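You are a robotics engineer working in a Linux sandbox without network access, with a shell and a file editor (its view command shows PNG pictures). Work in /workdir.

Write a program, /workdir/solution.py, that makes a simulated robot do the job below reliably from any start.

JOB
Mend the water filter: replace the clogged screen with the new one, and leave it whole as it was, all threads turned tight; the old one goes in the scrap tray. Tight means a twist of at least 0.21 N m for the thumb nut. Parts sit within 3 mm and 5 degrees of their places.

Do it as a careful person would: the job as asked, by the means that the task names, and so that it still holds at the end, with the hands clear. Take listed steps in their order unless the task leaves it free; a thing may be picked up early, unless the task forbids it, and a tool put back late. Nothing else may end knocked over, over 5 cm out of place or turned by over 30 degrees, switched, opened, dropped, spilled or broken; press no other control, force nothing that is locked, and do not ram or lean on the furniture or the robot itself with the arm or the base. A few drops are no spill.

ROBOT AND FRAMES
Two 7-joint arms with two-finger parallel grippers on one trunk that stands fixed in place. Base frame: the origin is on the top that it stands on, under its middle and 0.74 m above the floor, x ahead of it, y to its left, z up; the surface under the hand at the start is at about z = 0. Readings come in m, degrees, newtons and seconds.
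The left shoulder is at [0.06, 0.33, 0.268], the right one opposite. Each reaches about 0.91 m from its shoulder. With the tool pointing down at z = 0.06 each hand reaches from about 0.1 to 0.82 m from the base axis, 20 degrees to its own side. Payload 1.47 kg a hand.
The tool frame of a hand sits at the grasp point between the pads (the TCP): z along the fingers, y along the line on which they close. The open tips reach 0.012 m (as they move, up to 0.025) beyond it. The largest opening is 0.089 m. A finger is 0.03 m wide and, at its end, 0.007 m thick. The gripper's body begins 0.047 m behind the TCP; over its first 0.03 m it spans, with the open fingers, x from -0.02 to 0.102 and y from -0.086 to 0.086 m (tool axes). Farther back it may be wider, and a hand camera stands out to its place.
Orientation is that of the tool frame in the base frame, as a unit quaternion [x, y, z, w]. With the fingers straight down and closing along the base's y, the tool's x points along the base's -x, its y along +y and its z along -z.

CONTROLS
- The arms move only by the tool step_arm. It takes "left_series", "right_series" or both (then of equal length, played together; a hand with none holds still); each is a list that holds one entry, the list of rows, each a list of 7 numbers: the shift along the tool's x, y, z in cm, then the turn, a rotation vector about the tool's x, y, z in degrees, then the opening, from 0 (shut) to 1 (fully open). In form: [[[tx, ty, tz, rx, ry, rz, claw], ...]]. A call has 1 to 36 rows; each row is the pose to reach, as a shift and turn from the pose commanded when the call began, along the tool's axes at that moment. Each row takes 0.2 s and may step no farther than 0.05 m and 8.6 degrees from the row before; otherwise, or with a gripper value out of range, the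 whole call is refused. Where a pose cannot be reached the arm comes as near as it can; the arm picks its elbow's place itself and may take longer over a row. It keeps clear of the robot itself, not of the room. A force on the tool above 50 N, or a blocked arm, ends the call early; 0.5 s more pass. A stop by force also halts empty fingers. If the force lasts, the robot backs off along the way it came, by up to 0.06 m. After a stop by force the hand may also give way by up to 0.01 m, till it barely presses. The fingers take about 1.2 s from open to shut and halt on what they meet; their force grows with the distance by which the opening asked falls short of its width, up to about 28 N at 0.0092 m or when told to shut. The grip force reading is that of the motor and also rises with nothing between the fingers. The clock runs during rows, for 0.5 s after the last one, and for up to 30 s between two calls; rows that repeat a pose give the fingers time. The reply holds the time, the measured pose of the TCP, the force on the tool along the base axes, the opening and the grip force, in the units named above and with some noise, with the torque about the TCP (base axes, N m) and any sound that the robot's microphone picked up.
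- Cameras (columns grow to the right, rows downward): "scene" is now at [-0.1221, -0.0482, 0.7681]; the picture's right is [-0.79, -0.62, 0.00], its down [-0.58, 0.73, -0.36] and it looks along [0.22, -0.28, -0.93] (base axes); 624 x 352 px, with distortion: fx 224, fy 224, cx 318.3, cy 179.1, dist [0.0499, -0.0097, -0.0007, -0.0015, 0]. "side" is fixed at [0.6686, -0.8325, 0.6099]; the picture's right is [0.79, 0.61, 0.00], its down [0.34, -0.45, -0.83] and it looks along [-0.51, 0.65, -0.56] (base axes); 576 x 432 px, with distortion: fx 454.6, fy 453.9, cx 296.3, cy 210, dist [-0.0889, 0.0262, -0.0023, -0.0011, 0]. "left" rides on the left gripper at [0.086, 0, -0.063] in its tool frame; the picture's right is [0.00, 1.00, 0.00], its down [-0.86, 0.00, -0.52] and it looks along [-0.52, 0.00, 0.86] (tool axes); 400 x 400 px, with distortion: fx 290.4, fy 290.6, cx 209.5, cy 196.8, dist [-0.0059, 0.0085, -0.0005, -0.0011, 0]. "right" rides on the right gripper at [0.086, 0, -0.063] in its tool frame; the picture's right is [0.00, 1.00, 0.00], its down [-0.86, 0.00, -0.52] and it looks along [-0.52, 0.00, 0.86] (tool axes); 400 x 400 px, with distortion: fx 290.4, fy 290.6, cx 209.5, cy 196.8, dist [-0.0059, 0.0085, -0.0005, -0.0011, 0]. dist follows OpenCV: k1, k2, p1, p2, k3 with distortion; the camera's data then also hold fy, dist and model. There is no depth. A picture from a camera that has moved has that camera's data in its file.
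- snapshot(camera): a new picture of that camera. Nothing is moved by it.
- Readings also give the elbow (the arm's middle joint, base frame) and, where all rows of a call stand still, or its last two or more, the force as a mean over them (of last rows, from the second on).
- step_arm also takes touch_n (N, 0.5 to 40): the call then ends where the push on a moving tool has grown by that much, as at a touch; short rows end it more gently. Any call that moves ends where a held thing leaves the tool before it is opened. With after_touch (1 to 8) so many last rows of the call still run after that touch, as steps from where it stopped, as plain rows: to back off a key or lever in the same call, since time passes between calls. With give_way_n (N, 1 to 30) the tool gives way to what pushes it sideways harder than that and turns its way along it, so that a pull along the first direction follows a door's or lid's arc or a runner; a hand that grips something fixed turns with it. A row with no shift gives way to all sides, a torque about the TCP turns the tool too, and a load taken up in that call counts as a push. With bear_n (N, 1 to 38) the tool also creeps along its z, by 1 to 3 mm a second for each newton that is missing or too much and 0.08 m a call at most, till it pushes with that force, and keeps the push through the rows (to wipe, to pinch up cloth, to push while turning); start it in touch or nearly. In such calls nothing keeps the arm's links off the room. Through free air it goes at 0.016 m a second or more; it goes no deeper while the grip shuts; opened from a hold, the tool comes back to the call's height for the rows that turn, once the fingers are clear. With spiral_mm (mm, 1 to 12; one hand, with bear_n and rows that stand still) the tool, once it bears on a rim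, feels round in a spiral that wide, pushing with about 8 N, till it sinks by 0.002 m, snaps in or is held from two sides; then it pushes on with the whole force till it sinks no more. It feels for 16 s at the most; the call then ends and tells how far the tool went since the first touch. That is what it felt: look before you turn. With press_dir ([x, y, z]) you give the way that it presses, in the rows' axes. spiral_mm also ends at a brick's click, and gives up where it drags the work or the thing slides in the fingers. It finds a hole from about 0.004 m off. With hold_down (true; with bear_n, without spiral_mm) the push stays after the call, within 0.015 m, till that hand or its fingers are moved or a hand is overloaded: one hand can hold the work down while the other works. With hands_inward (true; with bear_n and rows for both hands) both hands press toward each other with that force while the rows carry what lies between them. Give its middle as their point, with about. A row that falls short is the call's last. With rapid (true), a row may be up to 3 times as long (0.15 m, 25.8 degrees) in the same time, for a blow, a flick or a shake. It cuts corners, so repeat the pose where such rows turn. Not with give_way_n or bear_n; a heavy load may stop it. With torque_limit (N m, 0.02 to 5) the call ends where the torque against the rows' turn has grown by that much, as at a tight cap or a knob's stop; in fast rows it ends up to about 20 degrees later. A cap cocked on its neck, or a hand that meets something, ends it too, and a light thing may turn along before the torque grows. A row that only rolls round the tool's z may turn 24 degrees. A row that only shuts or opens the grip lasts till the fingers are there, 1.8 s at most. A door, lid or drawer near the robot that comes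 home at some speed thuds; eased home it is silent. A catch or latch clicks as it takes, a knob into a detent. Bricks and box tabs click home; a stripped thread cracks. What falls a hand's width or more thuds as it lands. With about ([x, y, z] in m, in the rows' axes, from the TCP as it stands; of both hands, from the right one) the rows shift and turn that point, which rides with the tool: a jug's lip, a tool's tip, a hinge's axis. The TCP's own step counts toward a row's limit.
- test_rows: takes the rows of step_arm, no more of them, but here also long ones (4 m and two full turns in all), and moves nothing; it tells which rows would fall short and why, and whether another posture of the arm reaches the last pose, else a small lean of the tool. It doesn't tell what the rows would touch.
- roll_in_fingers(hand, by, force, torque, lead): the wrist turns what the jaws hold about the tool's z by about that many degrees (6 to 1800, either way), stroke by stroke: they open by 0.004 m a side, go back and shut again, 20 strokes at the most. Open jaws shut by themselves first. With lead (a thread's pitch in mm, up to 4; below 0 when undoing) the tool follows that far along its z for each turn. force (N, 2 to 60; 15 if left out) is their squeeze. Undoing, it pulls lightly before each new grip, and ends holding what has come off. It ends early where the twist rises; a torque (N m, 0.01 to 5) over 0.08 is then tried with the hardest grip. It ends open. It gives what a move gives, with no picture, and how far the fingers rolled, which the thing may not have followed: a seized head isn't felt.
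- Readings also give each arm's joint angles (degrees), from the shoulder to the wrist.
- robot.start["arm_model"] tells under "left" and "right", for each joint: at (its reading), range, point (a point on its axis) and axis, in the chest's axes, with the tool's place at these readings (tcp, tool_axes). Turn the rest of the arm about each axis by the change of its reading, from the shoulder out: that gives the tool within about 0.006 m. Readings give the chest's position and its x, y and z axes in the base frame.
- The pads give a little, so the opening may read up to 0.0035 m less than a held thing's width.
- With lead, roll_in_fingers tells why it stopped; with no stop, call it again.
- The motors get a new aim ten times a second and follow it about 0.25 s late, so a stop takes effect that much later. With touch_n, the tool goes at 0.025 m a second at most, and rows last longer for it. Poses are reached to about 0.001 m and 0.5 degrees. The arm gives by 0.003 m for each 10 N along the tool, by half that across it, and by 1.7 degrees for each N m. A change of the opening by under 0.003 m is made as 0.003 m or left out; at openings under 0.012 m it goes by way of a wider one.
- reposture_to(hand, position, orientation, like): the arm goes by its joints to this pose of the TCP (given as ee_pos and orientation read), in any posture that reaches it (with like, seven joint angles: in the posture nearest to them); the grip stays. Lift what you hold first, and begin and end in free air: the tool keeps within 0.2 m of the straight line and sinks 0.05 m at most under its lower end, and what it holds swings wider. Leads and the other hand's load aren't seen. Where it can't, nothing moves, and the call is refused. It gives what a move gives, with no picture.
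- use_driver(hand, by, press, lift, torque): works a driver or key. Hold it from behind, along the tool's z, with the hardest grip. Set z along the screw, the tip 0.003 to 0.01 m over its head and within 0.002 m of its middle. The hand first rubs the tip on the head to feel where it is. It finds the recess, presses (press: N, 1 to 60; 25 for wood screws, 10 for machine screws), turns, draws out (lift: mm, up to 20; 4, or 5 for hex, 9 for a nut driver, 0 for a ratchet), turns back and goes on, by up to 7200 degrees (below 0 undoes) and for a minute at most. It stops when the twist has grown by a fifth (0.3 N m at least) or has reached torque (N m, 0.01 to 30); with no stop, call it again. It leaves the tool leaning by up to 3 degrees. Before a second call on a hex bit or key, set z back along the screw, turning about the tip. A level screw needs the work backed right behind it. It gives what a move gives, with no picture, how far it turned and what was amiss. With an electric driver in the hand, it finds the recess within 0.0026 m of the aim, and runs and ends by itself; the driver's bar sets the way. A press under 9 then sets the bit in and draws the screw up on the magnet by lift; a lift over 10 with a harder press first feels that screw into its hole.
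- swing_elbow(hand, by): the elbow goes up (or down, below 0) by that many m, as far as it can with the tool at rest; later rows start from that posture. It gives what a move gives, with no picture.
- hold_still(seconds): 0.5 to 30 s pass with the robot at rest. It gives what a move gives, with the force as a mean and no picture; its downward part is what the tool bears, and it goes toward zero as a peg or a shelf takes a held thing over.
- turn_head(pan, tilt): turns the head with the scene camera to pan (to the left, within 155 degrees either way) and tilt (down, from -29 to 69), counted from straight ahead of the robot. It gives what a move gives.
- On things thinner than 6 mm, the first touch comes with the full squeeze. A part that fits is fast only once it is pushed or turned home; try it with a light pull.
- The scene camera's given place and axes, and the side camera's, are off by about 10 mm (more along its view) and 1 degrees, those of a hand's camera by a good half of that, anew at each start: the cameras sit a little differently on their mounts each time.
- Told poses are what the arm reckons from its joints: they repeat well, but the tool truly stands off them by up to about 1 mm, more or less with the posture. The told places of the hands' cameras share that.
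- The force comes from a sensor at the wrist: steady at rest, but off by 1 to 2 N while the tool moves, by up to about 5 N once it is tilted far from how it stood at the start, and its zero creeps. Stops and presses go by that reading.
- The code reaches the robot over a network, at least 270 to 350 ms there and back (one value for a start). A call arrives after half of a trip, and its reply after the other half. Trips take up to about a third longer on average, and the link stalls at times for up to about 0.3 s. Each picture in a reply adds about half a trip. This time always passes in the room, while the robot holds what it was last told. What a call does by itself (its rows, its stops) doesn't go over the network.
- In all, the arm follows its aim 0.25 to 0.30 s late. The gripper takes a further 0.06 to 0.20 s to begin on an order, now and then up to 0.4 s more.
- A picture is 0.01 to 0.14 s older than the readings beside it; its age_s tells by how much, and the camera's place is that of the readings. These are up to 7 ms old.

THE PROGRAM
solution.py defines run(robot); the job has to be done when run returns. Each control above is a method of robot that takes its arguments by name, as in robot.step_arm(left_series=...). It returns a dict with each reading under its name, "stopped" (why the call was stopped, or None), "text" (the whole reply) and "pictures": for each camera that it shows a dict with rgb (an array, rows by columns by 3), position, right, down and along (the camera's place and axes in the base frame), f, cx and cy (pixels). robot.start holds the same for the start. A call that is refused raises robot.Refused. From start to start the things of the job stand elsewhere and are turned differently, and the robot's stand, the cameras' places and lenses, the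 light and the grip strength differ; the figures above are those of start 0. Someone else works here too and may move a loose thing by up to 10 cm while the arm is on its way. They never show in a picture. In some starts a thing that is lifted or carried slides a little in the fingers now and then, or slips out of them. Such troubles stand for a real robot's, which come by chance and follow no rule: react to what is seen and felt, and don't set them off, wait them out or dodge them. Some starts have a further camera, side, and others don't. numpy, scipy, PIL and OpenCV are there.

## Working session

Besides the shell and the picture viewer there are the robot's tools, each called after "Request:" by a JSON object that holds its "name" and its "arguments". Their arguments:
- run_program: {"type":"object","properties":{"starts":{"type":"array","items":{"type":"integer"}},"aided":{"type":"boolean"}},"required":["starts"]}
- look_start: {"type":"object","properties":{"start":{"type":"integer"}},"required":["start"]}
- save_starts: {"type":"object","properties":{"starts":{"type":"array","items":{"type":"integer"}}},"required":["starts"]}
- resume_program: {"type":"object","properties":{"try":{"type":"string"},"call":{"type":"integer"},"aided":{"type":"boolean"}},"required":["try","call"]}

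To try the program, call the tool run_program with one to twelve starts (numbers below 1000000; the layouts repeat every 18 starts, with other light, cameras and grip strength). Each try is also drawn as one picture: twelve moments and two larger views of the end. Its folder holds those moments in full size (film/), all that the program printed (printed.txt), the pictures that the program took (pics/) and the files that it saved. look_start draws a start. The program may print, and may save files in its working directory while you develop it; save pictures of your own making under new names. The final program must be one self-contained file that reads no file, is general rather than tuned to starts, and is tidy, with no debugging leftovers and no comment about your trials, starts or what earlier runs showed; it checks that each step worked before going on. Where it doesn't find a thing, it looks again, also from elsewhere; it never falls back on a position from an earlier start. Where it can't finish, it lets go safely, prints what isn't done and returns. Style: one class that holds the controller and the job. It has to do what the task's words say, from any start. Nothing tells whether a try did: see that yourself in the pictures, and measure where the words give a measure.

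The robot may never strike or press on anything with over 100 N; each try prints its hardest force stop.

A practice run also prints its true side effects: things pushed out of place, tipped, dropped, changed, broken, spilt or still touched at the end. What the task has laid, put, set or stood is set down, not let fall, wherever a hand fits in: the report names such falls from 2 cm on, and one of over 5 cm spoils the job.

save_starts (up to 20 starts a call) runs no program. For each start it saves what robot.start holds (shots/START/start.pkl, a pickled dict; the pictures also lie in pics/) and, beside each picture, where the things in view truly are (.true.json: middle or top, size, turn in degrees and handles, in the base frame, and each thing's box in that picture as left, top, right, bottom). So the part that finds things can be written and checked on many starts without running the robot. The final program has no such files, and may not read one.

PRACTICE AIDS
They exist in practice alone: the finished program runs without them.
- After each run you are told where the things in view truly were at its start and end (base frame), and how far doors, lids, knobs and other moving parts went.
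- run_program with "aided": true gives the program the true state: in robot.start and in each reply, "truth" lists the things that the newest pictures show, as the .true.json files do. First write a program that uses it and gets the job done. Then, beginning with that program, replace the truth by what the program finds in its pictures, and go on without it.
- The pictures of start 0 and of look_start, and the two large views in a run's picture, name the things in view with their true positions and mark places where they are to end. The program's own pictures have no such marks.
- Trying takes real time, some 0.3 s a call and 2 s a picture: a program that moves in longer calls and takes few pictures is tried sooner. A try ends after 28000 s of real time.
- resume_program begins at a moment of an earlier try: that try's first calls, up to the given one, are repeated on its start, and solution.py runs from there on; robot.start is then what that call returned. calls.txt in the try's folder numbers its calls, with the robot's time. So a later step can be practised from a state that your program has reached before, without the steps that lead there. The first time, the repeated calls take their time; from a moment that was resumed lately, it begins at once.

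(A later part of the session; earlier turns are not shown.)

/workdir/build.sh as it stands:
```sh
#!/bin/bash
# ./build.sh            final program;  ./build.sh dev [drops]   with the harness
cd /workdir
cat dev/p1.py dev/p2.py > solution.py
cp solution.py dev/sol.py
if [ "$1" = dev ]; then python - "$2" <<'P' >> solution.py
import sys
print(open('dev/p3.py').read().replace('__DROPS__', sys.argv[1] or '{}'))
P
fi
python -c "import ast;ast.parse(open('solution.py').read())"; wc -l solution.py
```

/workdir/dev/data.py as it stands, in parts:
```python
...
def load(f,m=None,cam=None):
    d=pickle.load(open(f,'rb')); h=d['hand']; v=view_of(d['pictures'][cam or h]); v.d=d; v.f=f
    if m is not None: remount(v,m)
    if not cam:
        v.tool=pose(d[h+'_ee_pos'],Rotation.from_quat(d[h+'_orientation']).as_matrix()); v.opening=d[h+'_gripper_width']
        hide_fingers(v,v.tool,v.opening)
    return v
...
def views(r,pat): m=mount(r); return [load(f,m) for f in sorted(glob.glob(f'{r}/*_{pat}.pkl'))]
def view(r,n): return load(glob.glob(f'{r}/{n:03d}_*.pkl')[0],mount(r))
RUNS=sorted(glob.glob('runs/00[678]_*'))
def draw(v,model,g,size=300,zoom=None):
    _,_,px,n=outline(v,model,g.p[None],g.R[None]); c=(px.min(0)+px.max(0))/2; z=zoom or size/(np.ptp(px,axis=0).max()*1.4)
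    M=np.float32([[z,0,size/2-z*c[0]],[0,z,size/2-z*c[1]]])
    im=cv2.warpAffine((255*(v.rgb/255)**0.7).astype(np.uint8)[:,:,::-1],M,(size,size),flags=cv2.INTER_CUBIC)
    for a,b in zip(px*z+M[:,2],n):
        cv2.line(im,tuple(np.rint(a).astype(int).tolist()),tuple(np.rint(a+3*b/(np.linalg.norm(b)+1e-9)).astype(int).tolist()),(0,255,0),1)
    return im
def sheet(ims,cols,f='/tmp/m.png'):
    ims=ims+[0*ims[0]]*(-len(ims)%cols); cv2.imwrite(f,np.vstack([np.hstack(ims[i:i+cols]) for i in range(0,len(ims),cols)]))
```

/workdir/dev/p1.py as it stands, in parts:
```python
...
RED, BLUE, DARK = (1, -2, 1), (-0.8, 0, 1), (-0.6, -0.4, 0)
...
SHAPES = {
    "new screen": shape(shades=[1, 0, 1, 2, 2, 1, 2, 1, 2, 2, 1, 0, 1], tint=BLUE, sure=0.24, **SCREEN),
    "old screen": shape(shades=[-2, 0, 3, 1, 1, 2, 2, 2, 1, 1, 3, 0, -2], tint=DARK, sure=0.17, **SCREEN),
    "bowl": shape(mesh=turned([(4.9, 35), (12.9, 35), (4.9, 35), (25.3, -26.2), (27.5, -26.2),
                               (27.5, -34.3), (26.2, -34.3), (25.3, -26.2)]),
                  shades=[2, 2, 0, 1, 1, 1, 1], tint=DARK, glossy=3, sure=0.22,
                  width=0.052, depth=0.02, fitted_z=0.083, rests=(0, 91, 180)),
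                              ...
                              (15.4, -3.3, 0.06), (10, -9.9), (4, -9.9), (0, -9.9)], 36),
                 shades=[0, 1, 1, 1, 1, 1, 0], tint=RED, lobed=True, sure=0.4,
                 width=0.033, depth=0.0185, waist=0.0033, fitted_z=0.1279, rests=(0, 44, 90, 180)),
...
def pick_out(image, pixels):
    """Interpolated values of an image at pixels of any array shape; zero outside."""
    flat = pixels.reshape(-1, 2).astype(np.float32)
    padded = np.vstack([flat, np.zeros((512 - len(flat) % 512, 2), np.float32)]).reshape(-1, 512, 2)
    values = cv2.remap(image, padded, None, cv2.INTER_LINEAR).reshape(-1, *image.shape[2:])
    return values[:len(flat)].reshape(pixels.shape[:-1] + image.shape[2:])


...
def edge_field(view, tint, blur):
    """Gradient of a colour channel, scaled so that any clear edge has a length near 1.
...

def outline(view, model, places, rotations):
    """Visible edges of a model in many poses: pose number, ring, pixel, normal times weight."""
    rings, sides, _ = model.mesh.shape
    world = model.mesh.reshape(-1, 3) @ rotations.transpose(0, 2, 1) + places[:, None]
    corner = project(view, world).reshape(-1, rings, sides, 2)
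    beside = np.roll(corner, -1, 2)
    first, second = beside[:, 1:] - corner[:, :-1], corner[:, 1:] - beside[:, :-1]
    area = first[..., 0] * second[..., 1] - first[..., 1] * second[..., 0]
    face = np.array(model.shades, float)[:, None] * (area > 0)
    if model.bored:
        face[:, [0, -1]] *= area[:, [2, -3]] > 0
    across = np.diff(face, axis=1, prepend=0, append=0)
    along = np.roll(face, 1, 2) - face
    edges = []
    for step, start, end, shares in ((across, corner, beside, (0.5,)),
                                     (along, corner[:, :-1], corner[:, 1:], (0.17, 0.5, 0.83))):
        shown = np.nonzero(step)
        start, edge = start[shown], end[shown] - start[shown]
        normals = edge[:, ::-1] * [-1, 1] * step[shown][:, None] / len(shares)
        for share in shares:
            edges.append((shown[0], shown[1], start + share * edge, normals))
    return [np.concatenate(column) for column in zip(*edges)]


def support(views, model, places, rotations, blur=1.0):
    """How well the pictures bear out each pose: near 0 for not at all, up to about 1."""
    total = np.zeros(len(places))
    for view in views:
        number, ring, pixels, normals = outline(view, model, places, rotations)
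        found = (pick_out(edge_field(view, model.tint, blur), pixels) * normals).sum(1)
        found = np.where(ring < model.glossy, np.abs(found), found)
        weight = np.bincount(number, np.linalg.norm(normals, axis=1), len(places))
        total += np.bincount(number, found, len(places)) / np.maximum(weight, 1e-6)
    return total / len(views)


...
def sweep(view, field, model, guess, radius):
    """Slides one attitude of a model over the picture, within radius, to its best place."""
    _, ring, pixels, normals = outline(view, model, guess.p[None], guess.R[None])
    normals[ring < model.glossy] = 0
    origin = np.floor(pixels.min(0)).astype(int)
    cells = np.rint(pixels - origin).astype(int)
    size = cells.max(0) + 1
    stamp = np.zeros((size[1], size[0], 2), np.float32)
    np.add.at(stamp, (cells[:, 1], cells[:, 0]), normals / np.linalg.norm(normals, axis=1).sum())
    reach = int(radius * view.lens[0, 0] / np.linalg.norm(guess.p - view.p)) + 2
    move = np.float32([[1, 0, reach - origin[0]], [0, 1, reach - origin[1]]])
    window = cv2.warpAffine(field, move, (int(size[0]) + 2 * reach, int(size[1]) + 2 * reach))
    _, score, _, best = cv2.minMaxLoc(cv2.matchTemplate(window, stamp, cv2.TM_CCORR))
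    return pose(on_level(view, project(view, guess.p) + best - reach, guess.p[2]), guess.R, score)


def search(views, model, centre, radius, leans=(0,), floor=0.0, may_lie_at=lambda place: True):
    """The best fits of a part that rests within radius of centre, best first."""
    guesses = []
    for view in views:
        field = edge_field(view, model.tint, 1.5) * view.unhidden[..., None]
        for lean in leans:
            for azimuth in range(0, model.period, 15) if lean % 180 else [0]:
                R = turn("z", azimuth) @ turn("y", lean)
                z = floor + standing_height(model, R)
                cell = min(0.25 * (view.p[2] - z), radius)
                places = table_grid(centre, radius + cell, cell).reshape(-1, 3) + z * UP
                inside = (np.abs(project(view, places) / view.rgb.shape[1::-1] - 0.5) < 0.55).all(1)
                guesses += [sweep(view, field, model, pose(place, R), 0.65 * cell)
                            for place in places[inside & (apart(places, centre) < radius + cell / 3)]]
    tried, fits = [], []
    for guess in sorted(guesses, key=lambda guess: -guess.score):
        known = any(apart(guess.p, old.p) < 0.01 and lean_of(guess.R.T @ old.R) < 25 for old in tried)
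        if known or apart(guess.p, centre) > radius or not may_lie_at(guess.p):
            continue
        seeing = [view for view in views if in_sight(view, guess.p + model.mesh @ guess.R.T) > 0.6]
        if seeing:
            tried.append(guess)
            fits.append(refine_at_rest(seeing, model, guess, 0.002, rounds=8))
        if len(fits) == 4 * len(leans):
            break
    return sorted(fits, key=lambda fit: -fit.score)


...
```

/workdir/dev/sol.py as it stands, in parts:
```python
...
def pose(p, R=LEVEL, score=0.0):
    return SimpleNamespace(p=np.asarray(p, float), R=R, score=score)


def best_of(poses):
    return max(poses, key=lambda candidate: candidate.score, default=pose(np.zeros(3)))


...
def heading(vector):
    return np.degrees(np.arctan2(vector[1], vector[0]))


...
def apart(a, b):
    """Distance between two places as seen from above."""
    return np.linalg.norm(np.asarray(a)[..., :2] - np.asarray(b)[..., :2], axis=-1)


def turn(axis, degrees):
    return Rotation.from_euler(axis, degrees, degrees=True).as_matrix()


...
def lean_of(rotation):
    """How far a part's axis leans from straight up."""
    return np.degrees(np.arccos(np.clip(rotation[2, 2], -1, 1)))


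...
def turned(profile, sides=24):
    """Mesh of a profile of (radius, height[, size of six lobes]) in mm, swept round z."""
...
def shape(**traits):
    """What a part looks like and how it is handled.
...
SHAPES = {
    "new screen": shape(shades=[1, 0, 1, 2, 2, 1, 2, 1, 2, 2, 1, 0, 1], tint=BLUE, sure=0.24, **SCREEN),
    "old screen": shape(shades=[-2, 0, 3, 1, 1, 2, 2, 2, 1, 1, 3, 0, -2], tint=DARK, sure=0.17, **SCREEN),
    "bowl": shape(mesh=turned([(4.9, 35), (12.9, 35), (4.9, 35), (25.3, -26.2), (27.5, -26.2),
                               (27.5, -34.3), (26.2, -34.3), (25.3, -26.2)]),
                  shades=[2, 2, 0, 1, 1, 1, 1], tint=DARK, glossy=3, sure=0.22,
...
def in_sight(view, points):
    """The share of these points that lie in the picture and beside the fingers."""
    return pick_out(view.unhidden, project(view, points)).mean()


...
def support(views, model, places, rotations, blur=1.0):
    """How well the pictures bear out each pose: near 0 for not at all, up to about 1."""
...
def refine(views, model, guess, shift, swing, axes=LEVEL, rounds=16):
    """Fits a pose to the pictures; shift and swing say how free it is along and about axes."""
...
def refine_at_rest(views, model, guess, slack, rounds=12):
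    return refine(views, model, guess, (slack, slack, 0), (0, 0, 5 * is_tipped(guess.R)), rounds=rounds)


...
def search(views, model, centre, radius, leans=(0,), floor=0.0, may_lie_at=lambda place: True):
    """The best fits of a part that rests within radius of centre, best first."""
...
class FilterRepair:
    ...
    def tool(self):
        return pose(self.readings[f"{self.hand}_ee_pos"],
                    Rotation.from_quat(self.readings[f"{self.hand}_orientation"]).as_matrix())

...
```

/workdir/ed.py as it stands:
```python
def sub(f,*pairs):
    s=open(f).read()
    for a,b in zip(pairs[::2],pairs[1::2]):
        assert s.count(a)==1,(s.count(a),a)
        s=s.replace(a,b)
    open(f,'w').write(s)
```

View /tmp/m.png

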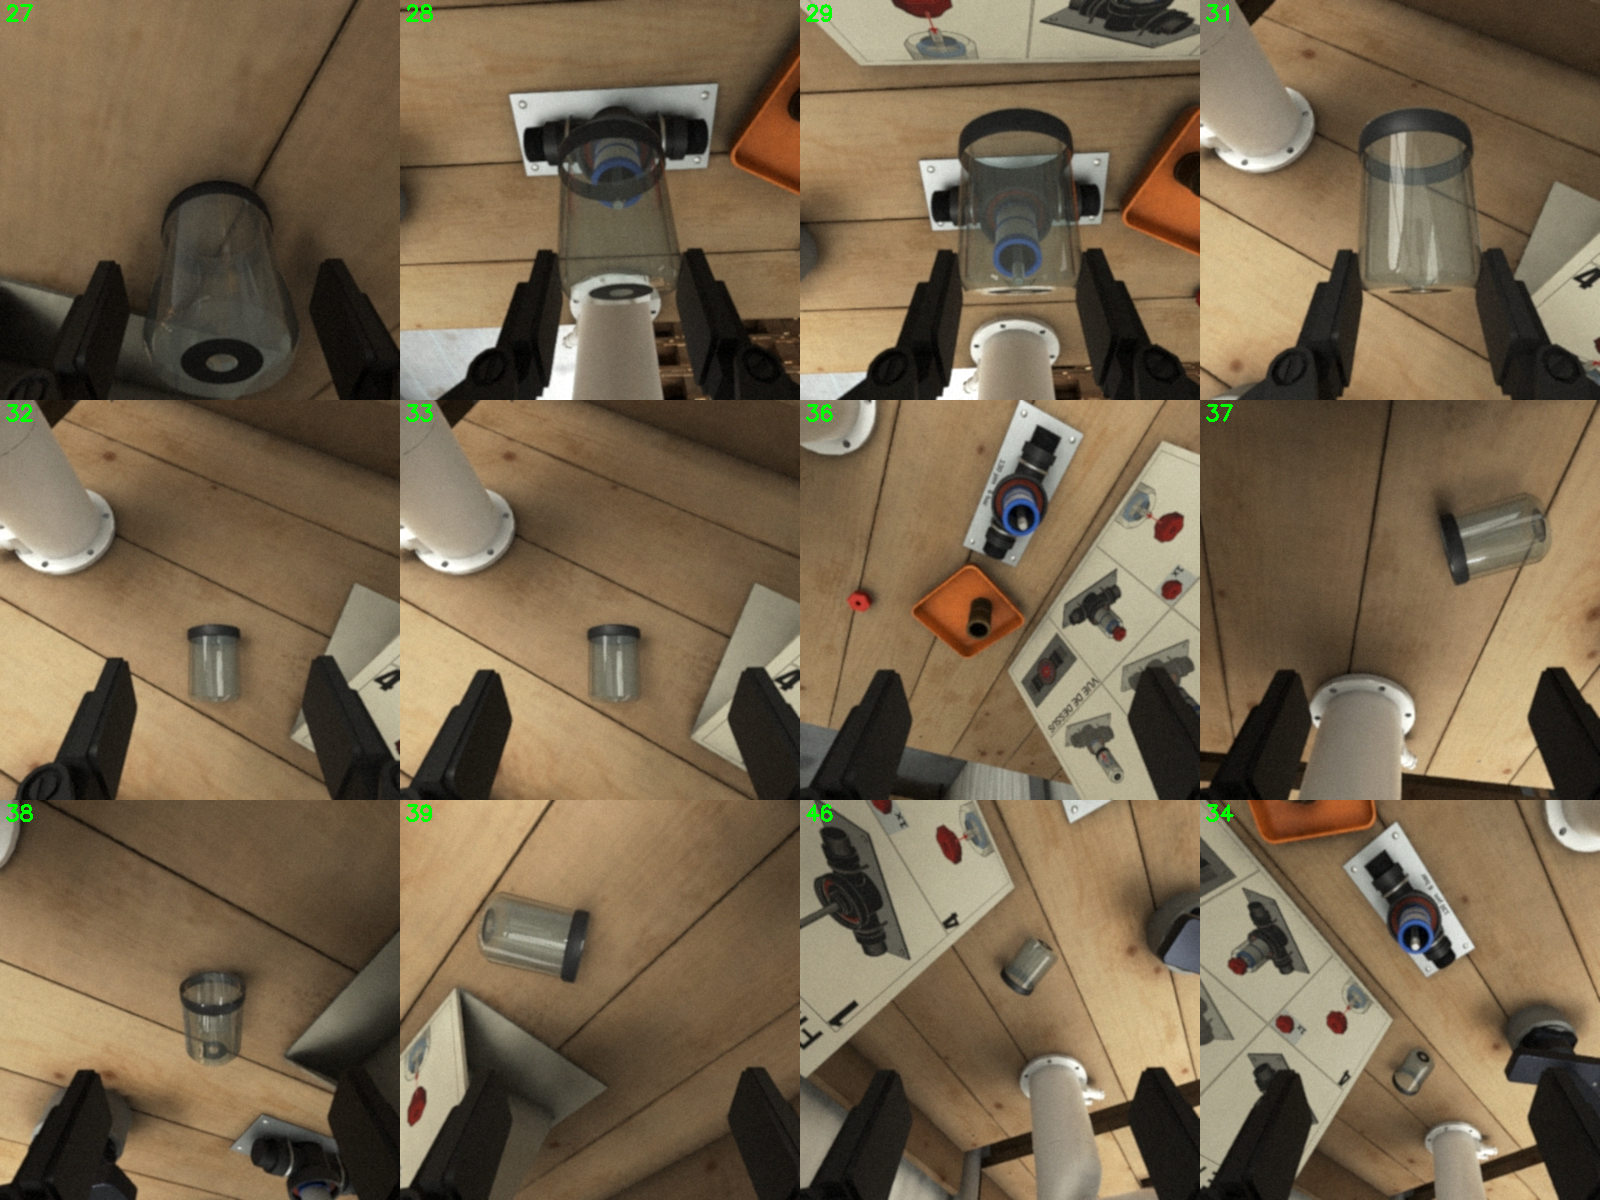

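```bash
cd /workdir && cat > /tmp/a.py <<'E'
import sys; sys.path.insert(0,'dev')
from data import *
r='runs/016_start2030'
m=SHAPES['bowl']
vs=[view(r,n) for n in (32,37,38,39,46)]
g=pose([0.191,0.107,0.0273],turn('z',-108)@turn('y',91))
g=refine(vs,m,g,(0.0005,0.0005,0),(0,0,3)); print(g.p,heading(g.R[:,2]),g.score)
ims=[]
for v in vs:
    print(support([v],m,g.p[None],g.R[None]))
    ims.append(draw(v,m,g,320))
for tint,gain in (((-1,0,1),3),((-1,1,0),6),((-0.8,0,1),3)):
  for v in vs:
    import copy
    w=copy.copy(v); c=cv2.GaussianBlur(v.rgb@np.float32(tint),(0,0),1); w.rgb=np.clip(np.dstack([230+gain*c]*3),0,255)
    ims.append(draw(w,m,pose(g.p+1e-6,g.R),320))
sheet(ims,5)
E
python /tmp/a.py
```

```text
[0.19089772 0.10757364 0.0273    ] -106.33340322760017 0.3110015030824702
[0.15184116]
[0.31377698]
[0.4281614]
[0.34203802]
[0.31918996]
```

View /tmp/m.png

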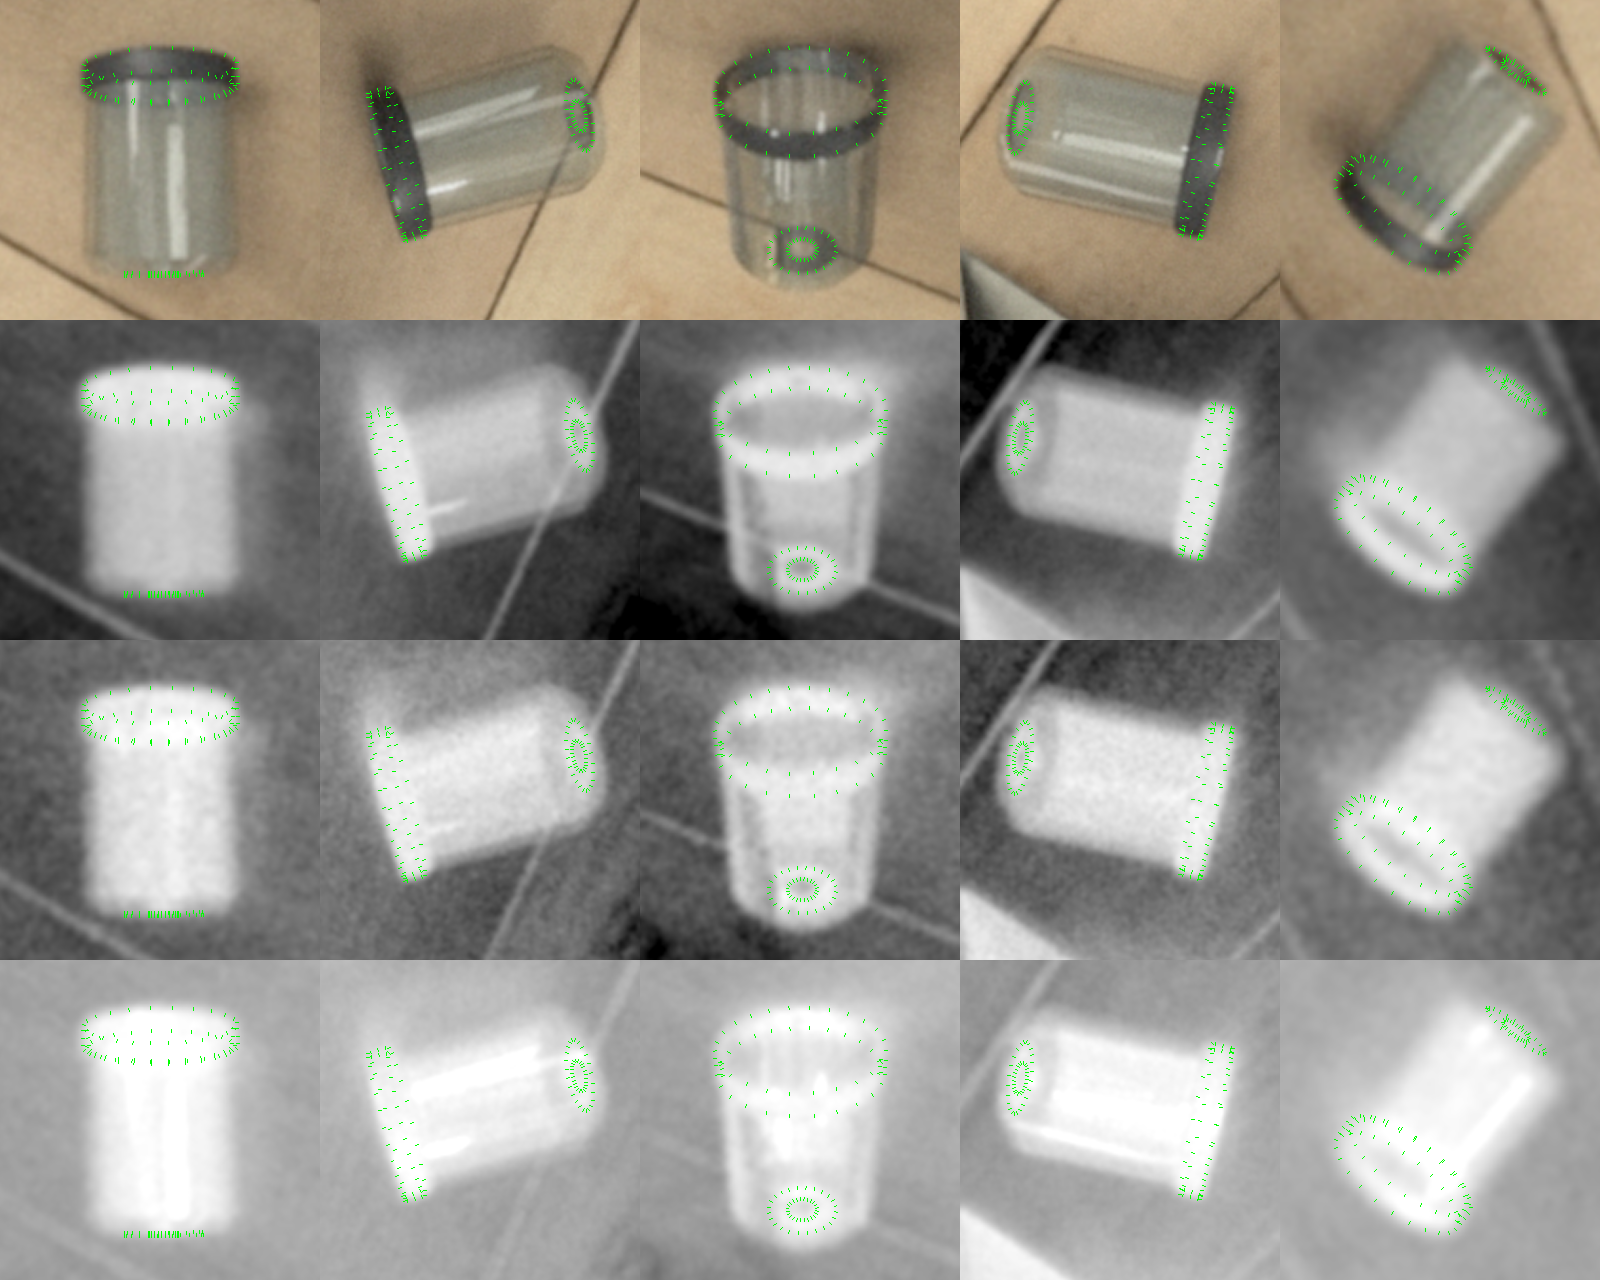

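```bash
cd /workdir && ls -d runs/*/ | while read d; do n=$(ls $d | grep -c pkl); [ $n -gt 0 ] && echo -n "$d:$n "; done; echo; ls runs/007_* -d | head -1 | xargs ls | tr '\n' ' '; nproc; cat > /tmp/a.py <<'E'
import sys; sys.path.insert(0,'dev')
from data import *
r=RUNS[0]
for f in sorted(glob.glob(r+'/*.pkl')):
    d=pickle.load(open(f,'rb')); t=d['T']['filter bowl']; print(os.path.basename(f),t['centre'],t['tilt'],d[d['hand']+'_gripper_width'])
print(t)
E
python /tmp/a.py
```

```text
runs/002_start6/:14 runs/003_start6/:11 runs/004_start6/:19 runs/006_start0/:46 runs/006_start6/:44 runs/007_start1/:44 runs/007_start10/:44 runs/007_start11/:44 runs/007_start12/:44 runs/007_start13/:44 runs/007_start2/:24 runs/007_start4/:46 runs/007_start5/:44 runs/007_start7/:43 runs/007_start9/:44 runs/008_start114/:44 runs/008_start20/:44 runs/008_start21/:46 runs/008_start225/:44 runs/008_start26/:46 runs/008_start32/:46 runs/008_start33/:44 runs/008_start336/:46 runs/008_start34/:44 runs/008_start35/:44 runs/008_start442/:44 runs/008_start559/:44 runs/013_start2/:39 runs/013_start7/:33 runs/014_start225/:27 runs/014_start7/:43 runs/016_start2030/:48 
001_cal.pkl 002_cal.pkl 003_cal.pkl 004_cal.pkl 005_cal.pkl 006_cal.pkl 007_cal.pkl 008_scene.pkl 009_held_nut.pkl 010_held_nut.pkl 011_held_nut.pkl 012_held_nut.pkl 013_see_nut.pkl 014_on_bowl.pkl 015_held_bowl.pkl 016_held_bowl.pkl 017_held_bowl.pkl 018_held_bowl.pkl 019_see_bowl.pkl 020_on_old.pkl 021_held_old.pkl 022_held_old.pkl 023_held_old.pkl 024_held_old.pkl 025_see_old.pkl 026_on_none.pkl 027_far_new.pkl 028_see_new.pkl 029_held_new.pkl 030_held_new.pkl 031_held_new.pkl 032_on_new.pkl 033_far_bowl.pkl 034_see_bowl.pkl 035_held_bowl.pkl 036_held_bowl.pkl 037_held_bowl.pkl 038_on_bowl.pkl 039_far_nut.pkl 040_see_nut.pkl 041_held_nut.pkl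 042_held_nut.pkl 043_held_nut.pkl 044_on_nut.pkl calls.txt film film.png pics printed.txt solution.py 2
001_cal.pkl [0.24, -0.233, 0.083] 0 0.0889
002_cal.pkl [0.24, -0.233, 0.083] 0 0.0889
003_cal.pkl [0.24, -0.233, 0.083] 0 0.0889
004_cal.pkl [0.24, -0.233, 0.083] 0 0.0889
005_cal.pkl [0.24, -0.233, 0.083] 0 0.0889
006_cal.pkl [0.24, -0.233, 0.083] 0 0.0889
007_cal.pkl [0.24, -0.233, 0.083] 0 0.0889
008_scene.pkl [0.24, -0.233, 0.083] 0 0.0889
009_held_nut.pkl [0.24, -0.233, 0.083] 0 0.0328
010_held_nut.pkl [0.24, -0.233, 0.083] 0 0.0328
011_held_nut.pkl [0.24, -0.233, 0.083] 0 0.0328
012_held_nut.pkl [0.24, -0.233, 0.083] 0 0.0328
013_see_nut.pkl [0.24, -0.233, 0.083] 0 0.0526
014_on_bowl.pkl [0.24, -0.233, 0.083] 0 0.0889
015_held_bowl.pkl [0.24, -0.232, 0.083] 0 0.0503
016_held_bowl.pkl [0.241, -0.232, 0.19] 0 0.0503
017_held_bowl.pkl [0.31, -0.165, 0.189] 0 0.0503
018_held_bowl.pkl [0.31, -0.165, 0.047] 0 0.0503
019_see_bowl.pkl [0.31, -0.165, 0.035] 0 0.0706
020_on_old.pkl [0.31, -0.165, 0.035] 0 0.0885
021_held_old.pkl [0.31, -0.165, 0.035] 0 0.0347
022_held_old.pkl [0.31, -0.165, 0.035] 0 0.0347
023_held_old.pkl [0.31, -0.165, 0.035] 0 0.0347
024_held_old.pkl [0.31, -0.165, 0.035] 0 0.0347
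025_see_old.pkl [0.31, -0.165, 0.035] 0 0.055
026_on_none.pkl [0.31, -0.165, 0.035] 0 0.0889
027_far_new.pkl [0.31, -0.165, 0.035] 0 0.0889
028_see_new.pkl [0.31, -0.165, 0.035] 0 0.0889
029_held_new.pkl [0.31, -0.165, 0.035] 0 0.0359
030_held_new.pkl [0.31, -0.165, 0.035] 0 0.0359
031_held_new.pkl [0.31, -0.165, 0.035] 0 0.0359
032_on_new.pkl [0.31, -0.165, 0.035] 0 0.0601
033_far_bowl.pkl [0.31, -0.165, 0.035] 0 0.0889
034_see_bowl.pkl [0.36, -0.142, 0.035] 0 0.0889
035_far_bowl.pkl [0.36, -0.142, 0.035] 0 0.0889
036_see_bowl.pkl [0.36, -0.142, 0.035] 0 0.0889
037_held_bowl.pkl [0.36, -0.141, 0.035] 0 0.0507
038_held_bowl.pkl [0.239, -0.232, 0.19] 0 0.0507
039_held_bowl.pkl [0.24, -0.233, 0.105] 0 0.0507
040_on_bowl.pkl [0.241, -0.233, 0.083] 0 0.0796
041_far_nut.pkl [0.241, -0.233, 0.083] 0 0.0889
042_see_nut.pkl [0.241, -0.233, 0.083] 0 0.0889
043_held_nut.pkl [0.241, -0.233, 0.083] 0 0.0328
044_held_nut.pkl [0.241, -0.233, 0.083] 0 0.0328
045_held_nut.pkl [0.241, -0.233, 0.083] 0 0.0328
046_on_nut.pkl [0.241, -0.233, 0.083] 0 0.0488
{'name': 'filter bowl', 'centre': [0.241, -0.233, 0.083], 'size': [0.055, 0.055, 0.07], 'yaw': 41.0, 'tilt': 0, 'foot_top_z': [0.048, 0.118]}
```

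```bash
cd /workdir && cat > dev/bowlset.py <<'E'
from data import *
def build():
    S={'far':[],'see':[],'held':[],'lying':[]}
    for r in RUNS:
        for k in ('far','see','held'):
            for v in views(r,k+'_bowl'):
                t=v.d['T']['filter bowl']
                if k=='held' and t['centre'][2]<0.18: continue
                v.g=pose(t['centre'])
                if k=='held' or in_sight(v,v.g.p+SHAPES['bowl'].mesh)>0.8: S[k].append(v)
    for n in (32,37,38,39,46,34):
        v=view('runs/016_start2030',n); v.g=pose([0.191,0.1073,0.0273],turn('z',-106.5)@turn('y',91)); S['lying'].append(v)
    return S
def bowl(w=2,b=1,b2=1,k=2,k2=2,tint=(-1,0,1),R=25.6,gl=3):
    return shape(mesh=turned([(4.9, 35), (12.9, 35), (4.9, 35),(4.9,34),(R-3,34),(R,31),(R, -26.2), (27.5, -26.2),(27.5, -34.3), (26.2, -34.3), (25.3, -26.2),(R-1.5,31),(4.9,32)]),
      shades=[w,w,0,b,b,b,k,k,k,k2,b2,b2],tint=tint,glossy=gl,sure=0.22,width=0.052, depth=0.02, fitted_z=0.083, rests=(0, 91, 180))
def rate(S,m,false=True):
    out=''
    for k,vs in S.items():
        sc,er=[],[]
        for v in vs[::1 if k=='lying' else 2]:
            if k=='held':
                g=refine([v],m,v.g,(0.002,0.0003,0.002),(0,4,0),v.tool.R); e=[*((g.p-v.g.p)@v.tool.R*1000)[[0,2]],lean_of(g.R)]
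            else:
                g=refine_at_rest([v],m,v.g,0.002); e=[*((g.p-v.g.p)@v.tool.R*1000)[:2],0]
            sc.append(g.score); er.append(e)
        er=np.array(er)
        out+=f'\n   {k} {np.min(sc):.2f}/{np.median(sc):.2f} mean {np.round(er.mean(0),1)} max {np.round(np.abs(er).max(0),1)}'
    if false:
        fs=[]
        for v in S['lying'][::2]+S['far'][::16]:
            f=search([v],m,v.g.p,0.4,(0,91),may_lie_at=lambda p:apart(p,v.g.p)>0.03 and apart(p,v.d['T']['leaflet']['centre'])>0.2)
            fs.append(round(best_of([x for x in f if apart(x.p,v.g.p)>0.02]).score,2))
        out+=f'\n   false {[float(x) for x in fs]}'
    return out
E
cat > /tmp/a.py <<'E'
import sys; sys.path.insert(0,'dev')
from bowlset import *
S=build(); print({k:len(v) for k,v in S.items()})
print('old',rate(S,SHAPES['bowl']))
for kw in (dict(),dict(w=1),dict(w=1,b=0.6,b2=0.4,k=1.6,k2=1.2),dict(w=1,tint=(-1.2,0,0.8)),dict(w=1,tint=(-1.6,0,1.6))):
    t=time.time(); print(kw,rate(S,bowl(**kw)),round(time.time()-t))
E
python /tmp/a.py
```

```text
{'far': 27, 'see': 49, 'held': 71, 'lying': 6}
old 
   far 0.29/0.33 mean [0.1 0.  0. ] max [1.3 1.1 0. ]
   see 0.28/0.41 mean [-0.1  0.1  0. ] max [1.3 0.9 0. ]
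   held 0.33/0.47 mean [-0.3  0.1  0.2] max [1.4 1.4 0.5]
   lying 0.18/0.34 mean [ 0.1 -0.2  0. ] max [1.  1.5 0. ]
   false [0.3, 0.23, 0.42, 0.21, 0.25]
{} 
   far 0.19/0.22 mean [0.1 0.  0. ] max [1.2 1.1 0. ]
   see 0.16/0.22 mean [-0.2  0.1  0. ] max [1.4 1.  0. ]
   held 0.08/0.17 mean [ 0.1 -0.2  0.2] max [1.5 1.1 0.7]
   lying 0.25/0.29 mean [0.1 0.  0. ] max [0.5 1.2 0. ]
   false [0.13, 0.14, 0.19, 0.21, 0.19] 19
{'w': 1} 
   far 0.17/0.20 mean [0.1 0.  0. ] max [1.3 1.1 0. ]
   see 0.15/0.20 mean [-0.2  0.1  0. ] max [1.4 1.1 0. ]
   held 0.07/0.16 mean [ 0.1 -0.3  0.2] max [1.8 1.2 0.8]
   lying 0.25/0.29 mean [-0. -0.  0.] max [0.5 1.2 0. ]
   false [0.14, 0.14, 0.18, 0.22, 0.17] 18
{'w': 1, 'b': 0.6, 'b2': 0.4, 'k': 1.6, 'k2': 1.2} 
   far 0.17/0.20 mean [0.1 0.  0. ] max [1.3 1.1 0. ]
   see 0.17/0.21 mean [-0.1  0.1  0. ] max [1.4 1.  0. ]
   held 0.08/0.17 mean [-0.1 -0.1  0.2] max [1.5 1.2 0.6]
   lying 0.23/0.27 mean [0.1 0.  0. ] max [0.4 1.2 0. ]
   false [0.14, 0.16, 0.19, 0.23, 0.18] 19
{'w': 1, 'tint': (-1.2, 0, 0.8)} 
   far 0.23/0.25 mean [ 0.1 -0.   0. ] max [1.3 1.1 0. ]
   see 0.19/0.26 mean [-0.2  0.1  0. ] max [1.3 1.1 0. ]
   held 0.16/0.24 mean [-0.1 -0.2  0.2] max [1.4 1.2 0.6]
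   lying 0.27/0.32 mean [-0.1  0.1  0. ] max [0.9 1.  0. ]
   false [0.19, 0.18, 0.27, 0.19, 0.2] 20
{'w': 1, 'tint': (-1.6, 0, 1.6)} 
   far 0.21/0.24 mean [0.1 0.  0. ] max [1.3 1.1 0. ]
   see 0.19/0.24 mean [-0.2  0.1  0. ] max [1.4 1.1 0. ]
   held 0.08/0.19 mean [ 0.1 -0.3  0.2] max [1.8 1.2 0.6]
   lying 0.29/0.33 mean [-0. -0.  0.] max [0.5 1.2 0. ]
   false [0.17, 0.17, 0.22, 0.23, 0.19] 19
```

```bash
cd /workdir && cp dev/p1.py dev/p1_v1.py && cp dev/p2.py dev/p2_v1.py && python - <<'E'
from ed import sub
sub('dev/p1.py',
'''    face = np.array(model.shades, float)[:, None] * (area > 0)
    if model.bored:
        face[:, [0, -1]] *= area[:, [2, -3]] > 0
''','''    facing = area > 0
    if model.bored:
        facing[:, [0, -1]] &= facing[:, [2, -3]]
    face = np.transpose(list(model.shades.values()))[:, None] * facing[..., None]
''',
'''        shown = np.nonzero(step)
        start, edge = start[shown], end[shown] - start[shown]
        normals = edge[:, ::-1] * [-1, 1] * step[shown][:, None] / len(shares)
''','''        shown = np.nonzero(step.any(3))
        start, edge = start[shown], end[shown] - start[shown]
        normal = edge[:, ::-1] * [-1, 1] / len(shares)
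        normals = np.hstack([normal * contrast[:, None] for contrast in step[shown].T])
''',
'''        found = (pick_out(edge_field(view, model.tint, blur), pixels) * normals).sum(1)
''','''        found = (pick_out(edges_for(view, model, blur), pixels) * normals).sum(1)
''',
'''def outline(view''','''def edges_for(view, model, blur):
    return np.dstack([edge_field(view, tint, blur) for tint in model.shades])


def outline(view''',
'''edge_field(view, model.tint, 1.5) *''','''edges_for(view, model, 1.5) *''',
'shades=[1, 0, 1, 2, 2, 1, 2, 1, 2, 2, 1, 0, 1], tint=BLUE','shades={BLUE: [1, 0, 1, 2, 2, 1, 2, 1, 2, 2, 1, 0, 1]}',
'shades=[-2, 0, 3, 1, 1, 2, 2, 2, 1, 1, 3, 0, -2], tint=DARK','shades={DARK: [-2, 0, 3, 1, 1, 2, 2, 2, 1, 1, 3, 0, -2]}',
'shades=[2, 2, 0, 1, 1, 1, 1], tint=DARK','shades={DARK: [2, 2, 0, 1, 1, 1, 1]}',
'shades=[0, 1, 1, 1, 1, 1, 0], tint=RED','shades={RED: [0, 1, 1, 1, 1, 1, 0]}')
s=open('dev/bowlset.py').read()
a=s.index('def bowl('); b=s.index('def rate')
s=s[:a]+'''def bowl(w=2,b=1,k=1,tint=(-1.5,0,1.5),R=25.6,gl=3,ch=3,top=34,k2=1):
    return shape(mesh=turned([(4.9, 35), (12.9, 35), (4.9, 35),(0,top),(R-ch,top),(R,top-ch),(R, -26.2), (27.5, -26.2),(27.5, -34.3), (26.2, -34.3),(0,-34.3),(26.2,-34.3), (25.3, -26.2)]),
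      shades={DARK:[w,w,0,0,0,0,k,k,k,0,0,k2],tint:[0,0,0,b,b,b,b,b,b,b,0,0]},glossy=gl,sure=0.22,width=0.052, depth=0.02, fitted_z=0.083, rests=(0, 91, 180))
'''+s[b:]
open('dev/bowlset.py','w').write(s)
E
./build.sh dev; cat > /tmp/a.py <<'E'
import sys; sys.path.insert(0,'dev')
from bowlset import *
S=build()
for kw in (dict(),dict(b=2),dict(b=3),dict(b=2,tint=(-1,-0.4,1.9)),dict(b=2,tint=(-2.5,1.5,1.3)),dict(b=2,R=25),dict(b=2,R=26.2),dict(b=2,k=0,k2=0,w=0)):
    t=time.time(); print(kw,rate(S,bowl(**kw)),round(time.time()-t))
m=bowl(); ims=[]
import copy
vs=S['far'][:20:10]+S['see'][:30:15]+S['held'][:3:2]
for v in vs: ims.append(draw(v,m,v.g,260))
for tint,gain in (((-1,0,1),3),((-2.5,1.5,1.3),2)):
  for v in vs:
    w=copy.copy(v); c=cv2.GaussianBlur(v.rgb@np.float32(tint),(0,0),1); w.rgb=np.clip(np.dstack([200+gain*c]*3),0,255)
    ims.append(draw(w,SHAPES['bowl'],v.g,260))
sheet(ims,6)
E
python /tmp/a.py
```

```text
1286 solution.pyTraceback (most recent call last):
  File "/tmp/a.py", line 5, in <module>
    t=time.time(); print(kw,rate(S,bowl(**kw)),round(time.time()-t))
                            ~~~~^^^^^^^^^^^^^^
  File "/workdir/dev/bowlset.py", line 32, in rate
    f=search([v],m,v.g.p,0.4,(0,91),may_lie_at=lambda p:apart(p,v.g.p)>0.03 and apart(p,v.d['T']['leaflet']['centre'])>0.2)
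  File "/workdir/dev/sol.py", line 411, in search
    guesses += [sweep(view, field, model, pose(place, R), 0.65 * cell)
                ~~~~~^^^^^^^^^^^^^^^^^^^^^^^^^^^^^^^^^^^^^^^^^^^^^^^^^
  File "/workdir/dev/sol.py", line 391, in sweep
    np.add.at(stamp, (cells[:, 1], cells[:, 0]), normals / np.linalg.norm(normals, axis=1).sum())
    ~~~~~~~~~^^^^^^^^^^^^^^^^^^^^^^^^^^^^^^^^^^^^^^^^^^^^^^^^^^^^^^^^^^^^^^^^^^^^^^^^^^^^^^^^^^^^
ValueError: array is not broadcastable to correct shape
```

View /tmp/m.png

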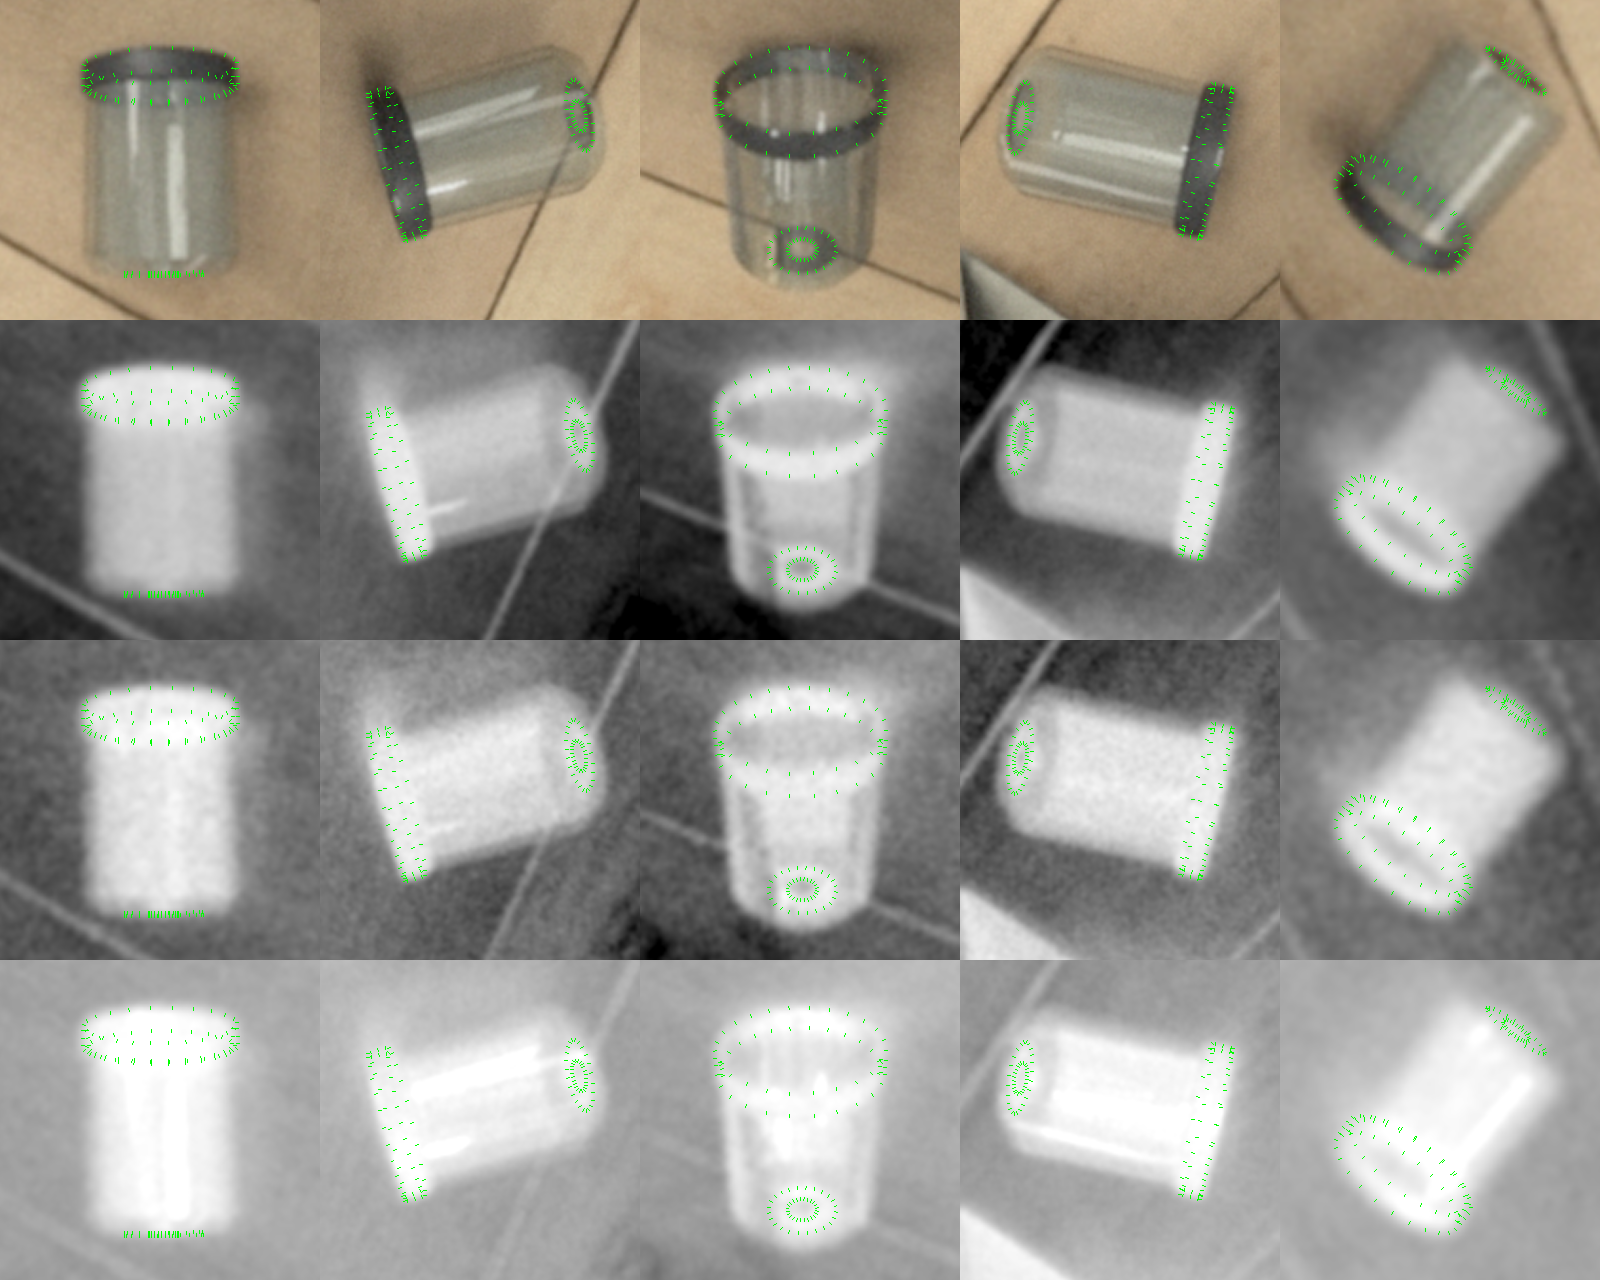

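```bash
cd /workdir && python - <<'E'
from ed import sub
sub('dev/p1.py','np.zeros((size[1], size[0], 2), np.float32)','np.zeros((size[1], size[0], field.shape[2]), np.float32)')
E
./build.sh dev; python /tmp/a.py
```

```text
1286 solution.py
{} 
   far 0.31/0.35 mean [ 0.1 -0.   0. ] max [1.3 1.2 0. ]
   see 0.29/0.41 mean [-0.1  0.1  0. ] max [1.4 0.9 0. ]
   held 0.25/0.39 mean [-0.3  0.1  0.2] max [1.5 1.3 0.6]
   lying 0.28/0.36 mean [ 0.1 -0.   0. ] max [0.4 1.  0. ]
   false [0.23, 0.21, 0.33, 0.21, 0.18] 36
{'b': 2} 
   far 0.30/0.34 mean [ 0.2 -0.   0. ] max [1.3 1.2 0. ]
   see 0.28/0.39 mean [-0.1  0.1  0. ] max [1.3 0.9 0. ]
   held 0.20/0.34 mean [-0.2 -0.   0.3] max [1.4 1.3 0.7]
   lying 0.29/0.36 mean [ 0. -0.  0.] max [0.6 0.9 0. ]
   false [0.19, 0.19, 0.28, 0.22, 0.2] 35
{'b': 3} 
   far 0.28/0.32 mean [ 0.3 -0.   0. ] max [1.4 1.2 0. ]
   see 0.27/0.36 mean [-0.1  0.1  0. ] max [1.4 0.9 0. ]
   held 0.17/0.31 mean [-0.1 -0.1  0.3] max [1.4 1.1 0.8]
   lying 0.29/0.36 mean [-0. -0.  0.] max [0.7 1.  0. ]
   false [0.17, 0.18, 0.26, 0.22, 0.2] 35
{'b': 2, 'tint': (-1, -0.4, 1.9)} 
   far 0.19/0.24 mean [0.2 0.  0. ] max [1.3 1.1 0. ]
   see 0.23/0.32 mean [-0.1  0.1  0. ] max [1.4 0.9 0. ]
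   held 0.15/0.26 mean [-0.6  0.4  0.3] max [1.6 1.5 1.1]
   lying 0.22/0.30 mean [ 0.3 -0.2  0. ] max [1.2 1.7 0. ]
   false [0.15, 0.14, 0.18, 0.21, 0.2] 35
{'b': 2, 'tint': (-2.5, 1.5, 1.3)} 
   far 0.26/0.32 mean [ 0.2 -0.   0. ] max [1.3 1.1 0. ]
   see 0.29/0.38 mean [-0.1  0.1  0. ] max [1.4 0.9 0. ]
   held 0.17/0.31 mean [-0.3  0.1  0.2] max [1.6 1.3 0.6]
   lying 0.29/0.36 mean [ 0. -0.  0.] max [0.6 1.  0. ]
   false [0.16, 0.17, 0.21, 0.21, 0.2] 35
{'b': 2, 'R': 25} 
   far 0.30/0.34 mean [ 0.2 -0.   0. ] max [1.3 1.1 0. ]
   see 0.26/0.37 mean [-0.1  0.1  0. ] max [1.4 1.  0. ]
   held 0.19/0.33 mean [ 0.2 -0.3  0.3] max [1.6 1.3 0.8]
   lying 0.29/0.36 mean [-0.1 -0.   0. ] max [0.5 1.1 0. ]
   false [0.19, 0.2, 0.28, 0.22, 0.2] 33
{'b': 2, 'R': 26.2} 
   far 0.27/0.31 mean [ 0.1 -0.   0. ] max [1.3 1.1 0. ]
   see 0.26/0.35 mean [-0.2  0.1  0. ] max [1.4 0.9 0. ]
   held 0.19/0.33 mean [-0.7  0.4  0.2] max [1.7 1.6 0.8]
   lying 0.29/0.35 mean [ 0.1 -0.1  0. ] max [0.6 0.9 0. ]
   false [0.19, 0.18, 0.28, 0.22, 0.22] 32
{'b': 2, 'k': 0, 'k2': 0, 'w': 0} 
   far 0.23/0.28 mean [ 0.8 -0.   0. ] max [1.9 1.2 0. ]
   see 0.19/0.27 mean [0.2 0.1 0. ] max [2.2 1.  0. ]
   held 0.08/0.21 mean [0.  0.9 2.1] max [4.7 4.3 8.8]
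   lying 0.28/0.35 mean [-0.2  0.   0. ] max [1.  1.9 0. ]
   false [0.16, 0.2, 0.19, 0.26, 0.25] 30Traceback (most recent call last):
  File "/tmp/a.py", line 9, in <module>
    for v in vs: ims.append(draw(v,m,v.g,260))
                            ~~~~^^^^^^^^^^^^^
  File "/workdir/dev/data.py", line 23, in draw
    cv2.line(im,tuple(np.rint(a).astype(int).tolist()),tuple(np.rint(a+3*b/(np.linalg.norm(b)+1e-9)).astype(int).tolist()),(0,255,0),1)
                                                                     ~^~~~~~~~~~~~~~~~~~~~~~~~~~~~~
ValueError: operands could not be broadcast together with shapes (2,) (4,) 
```

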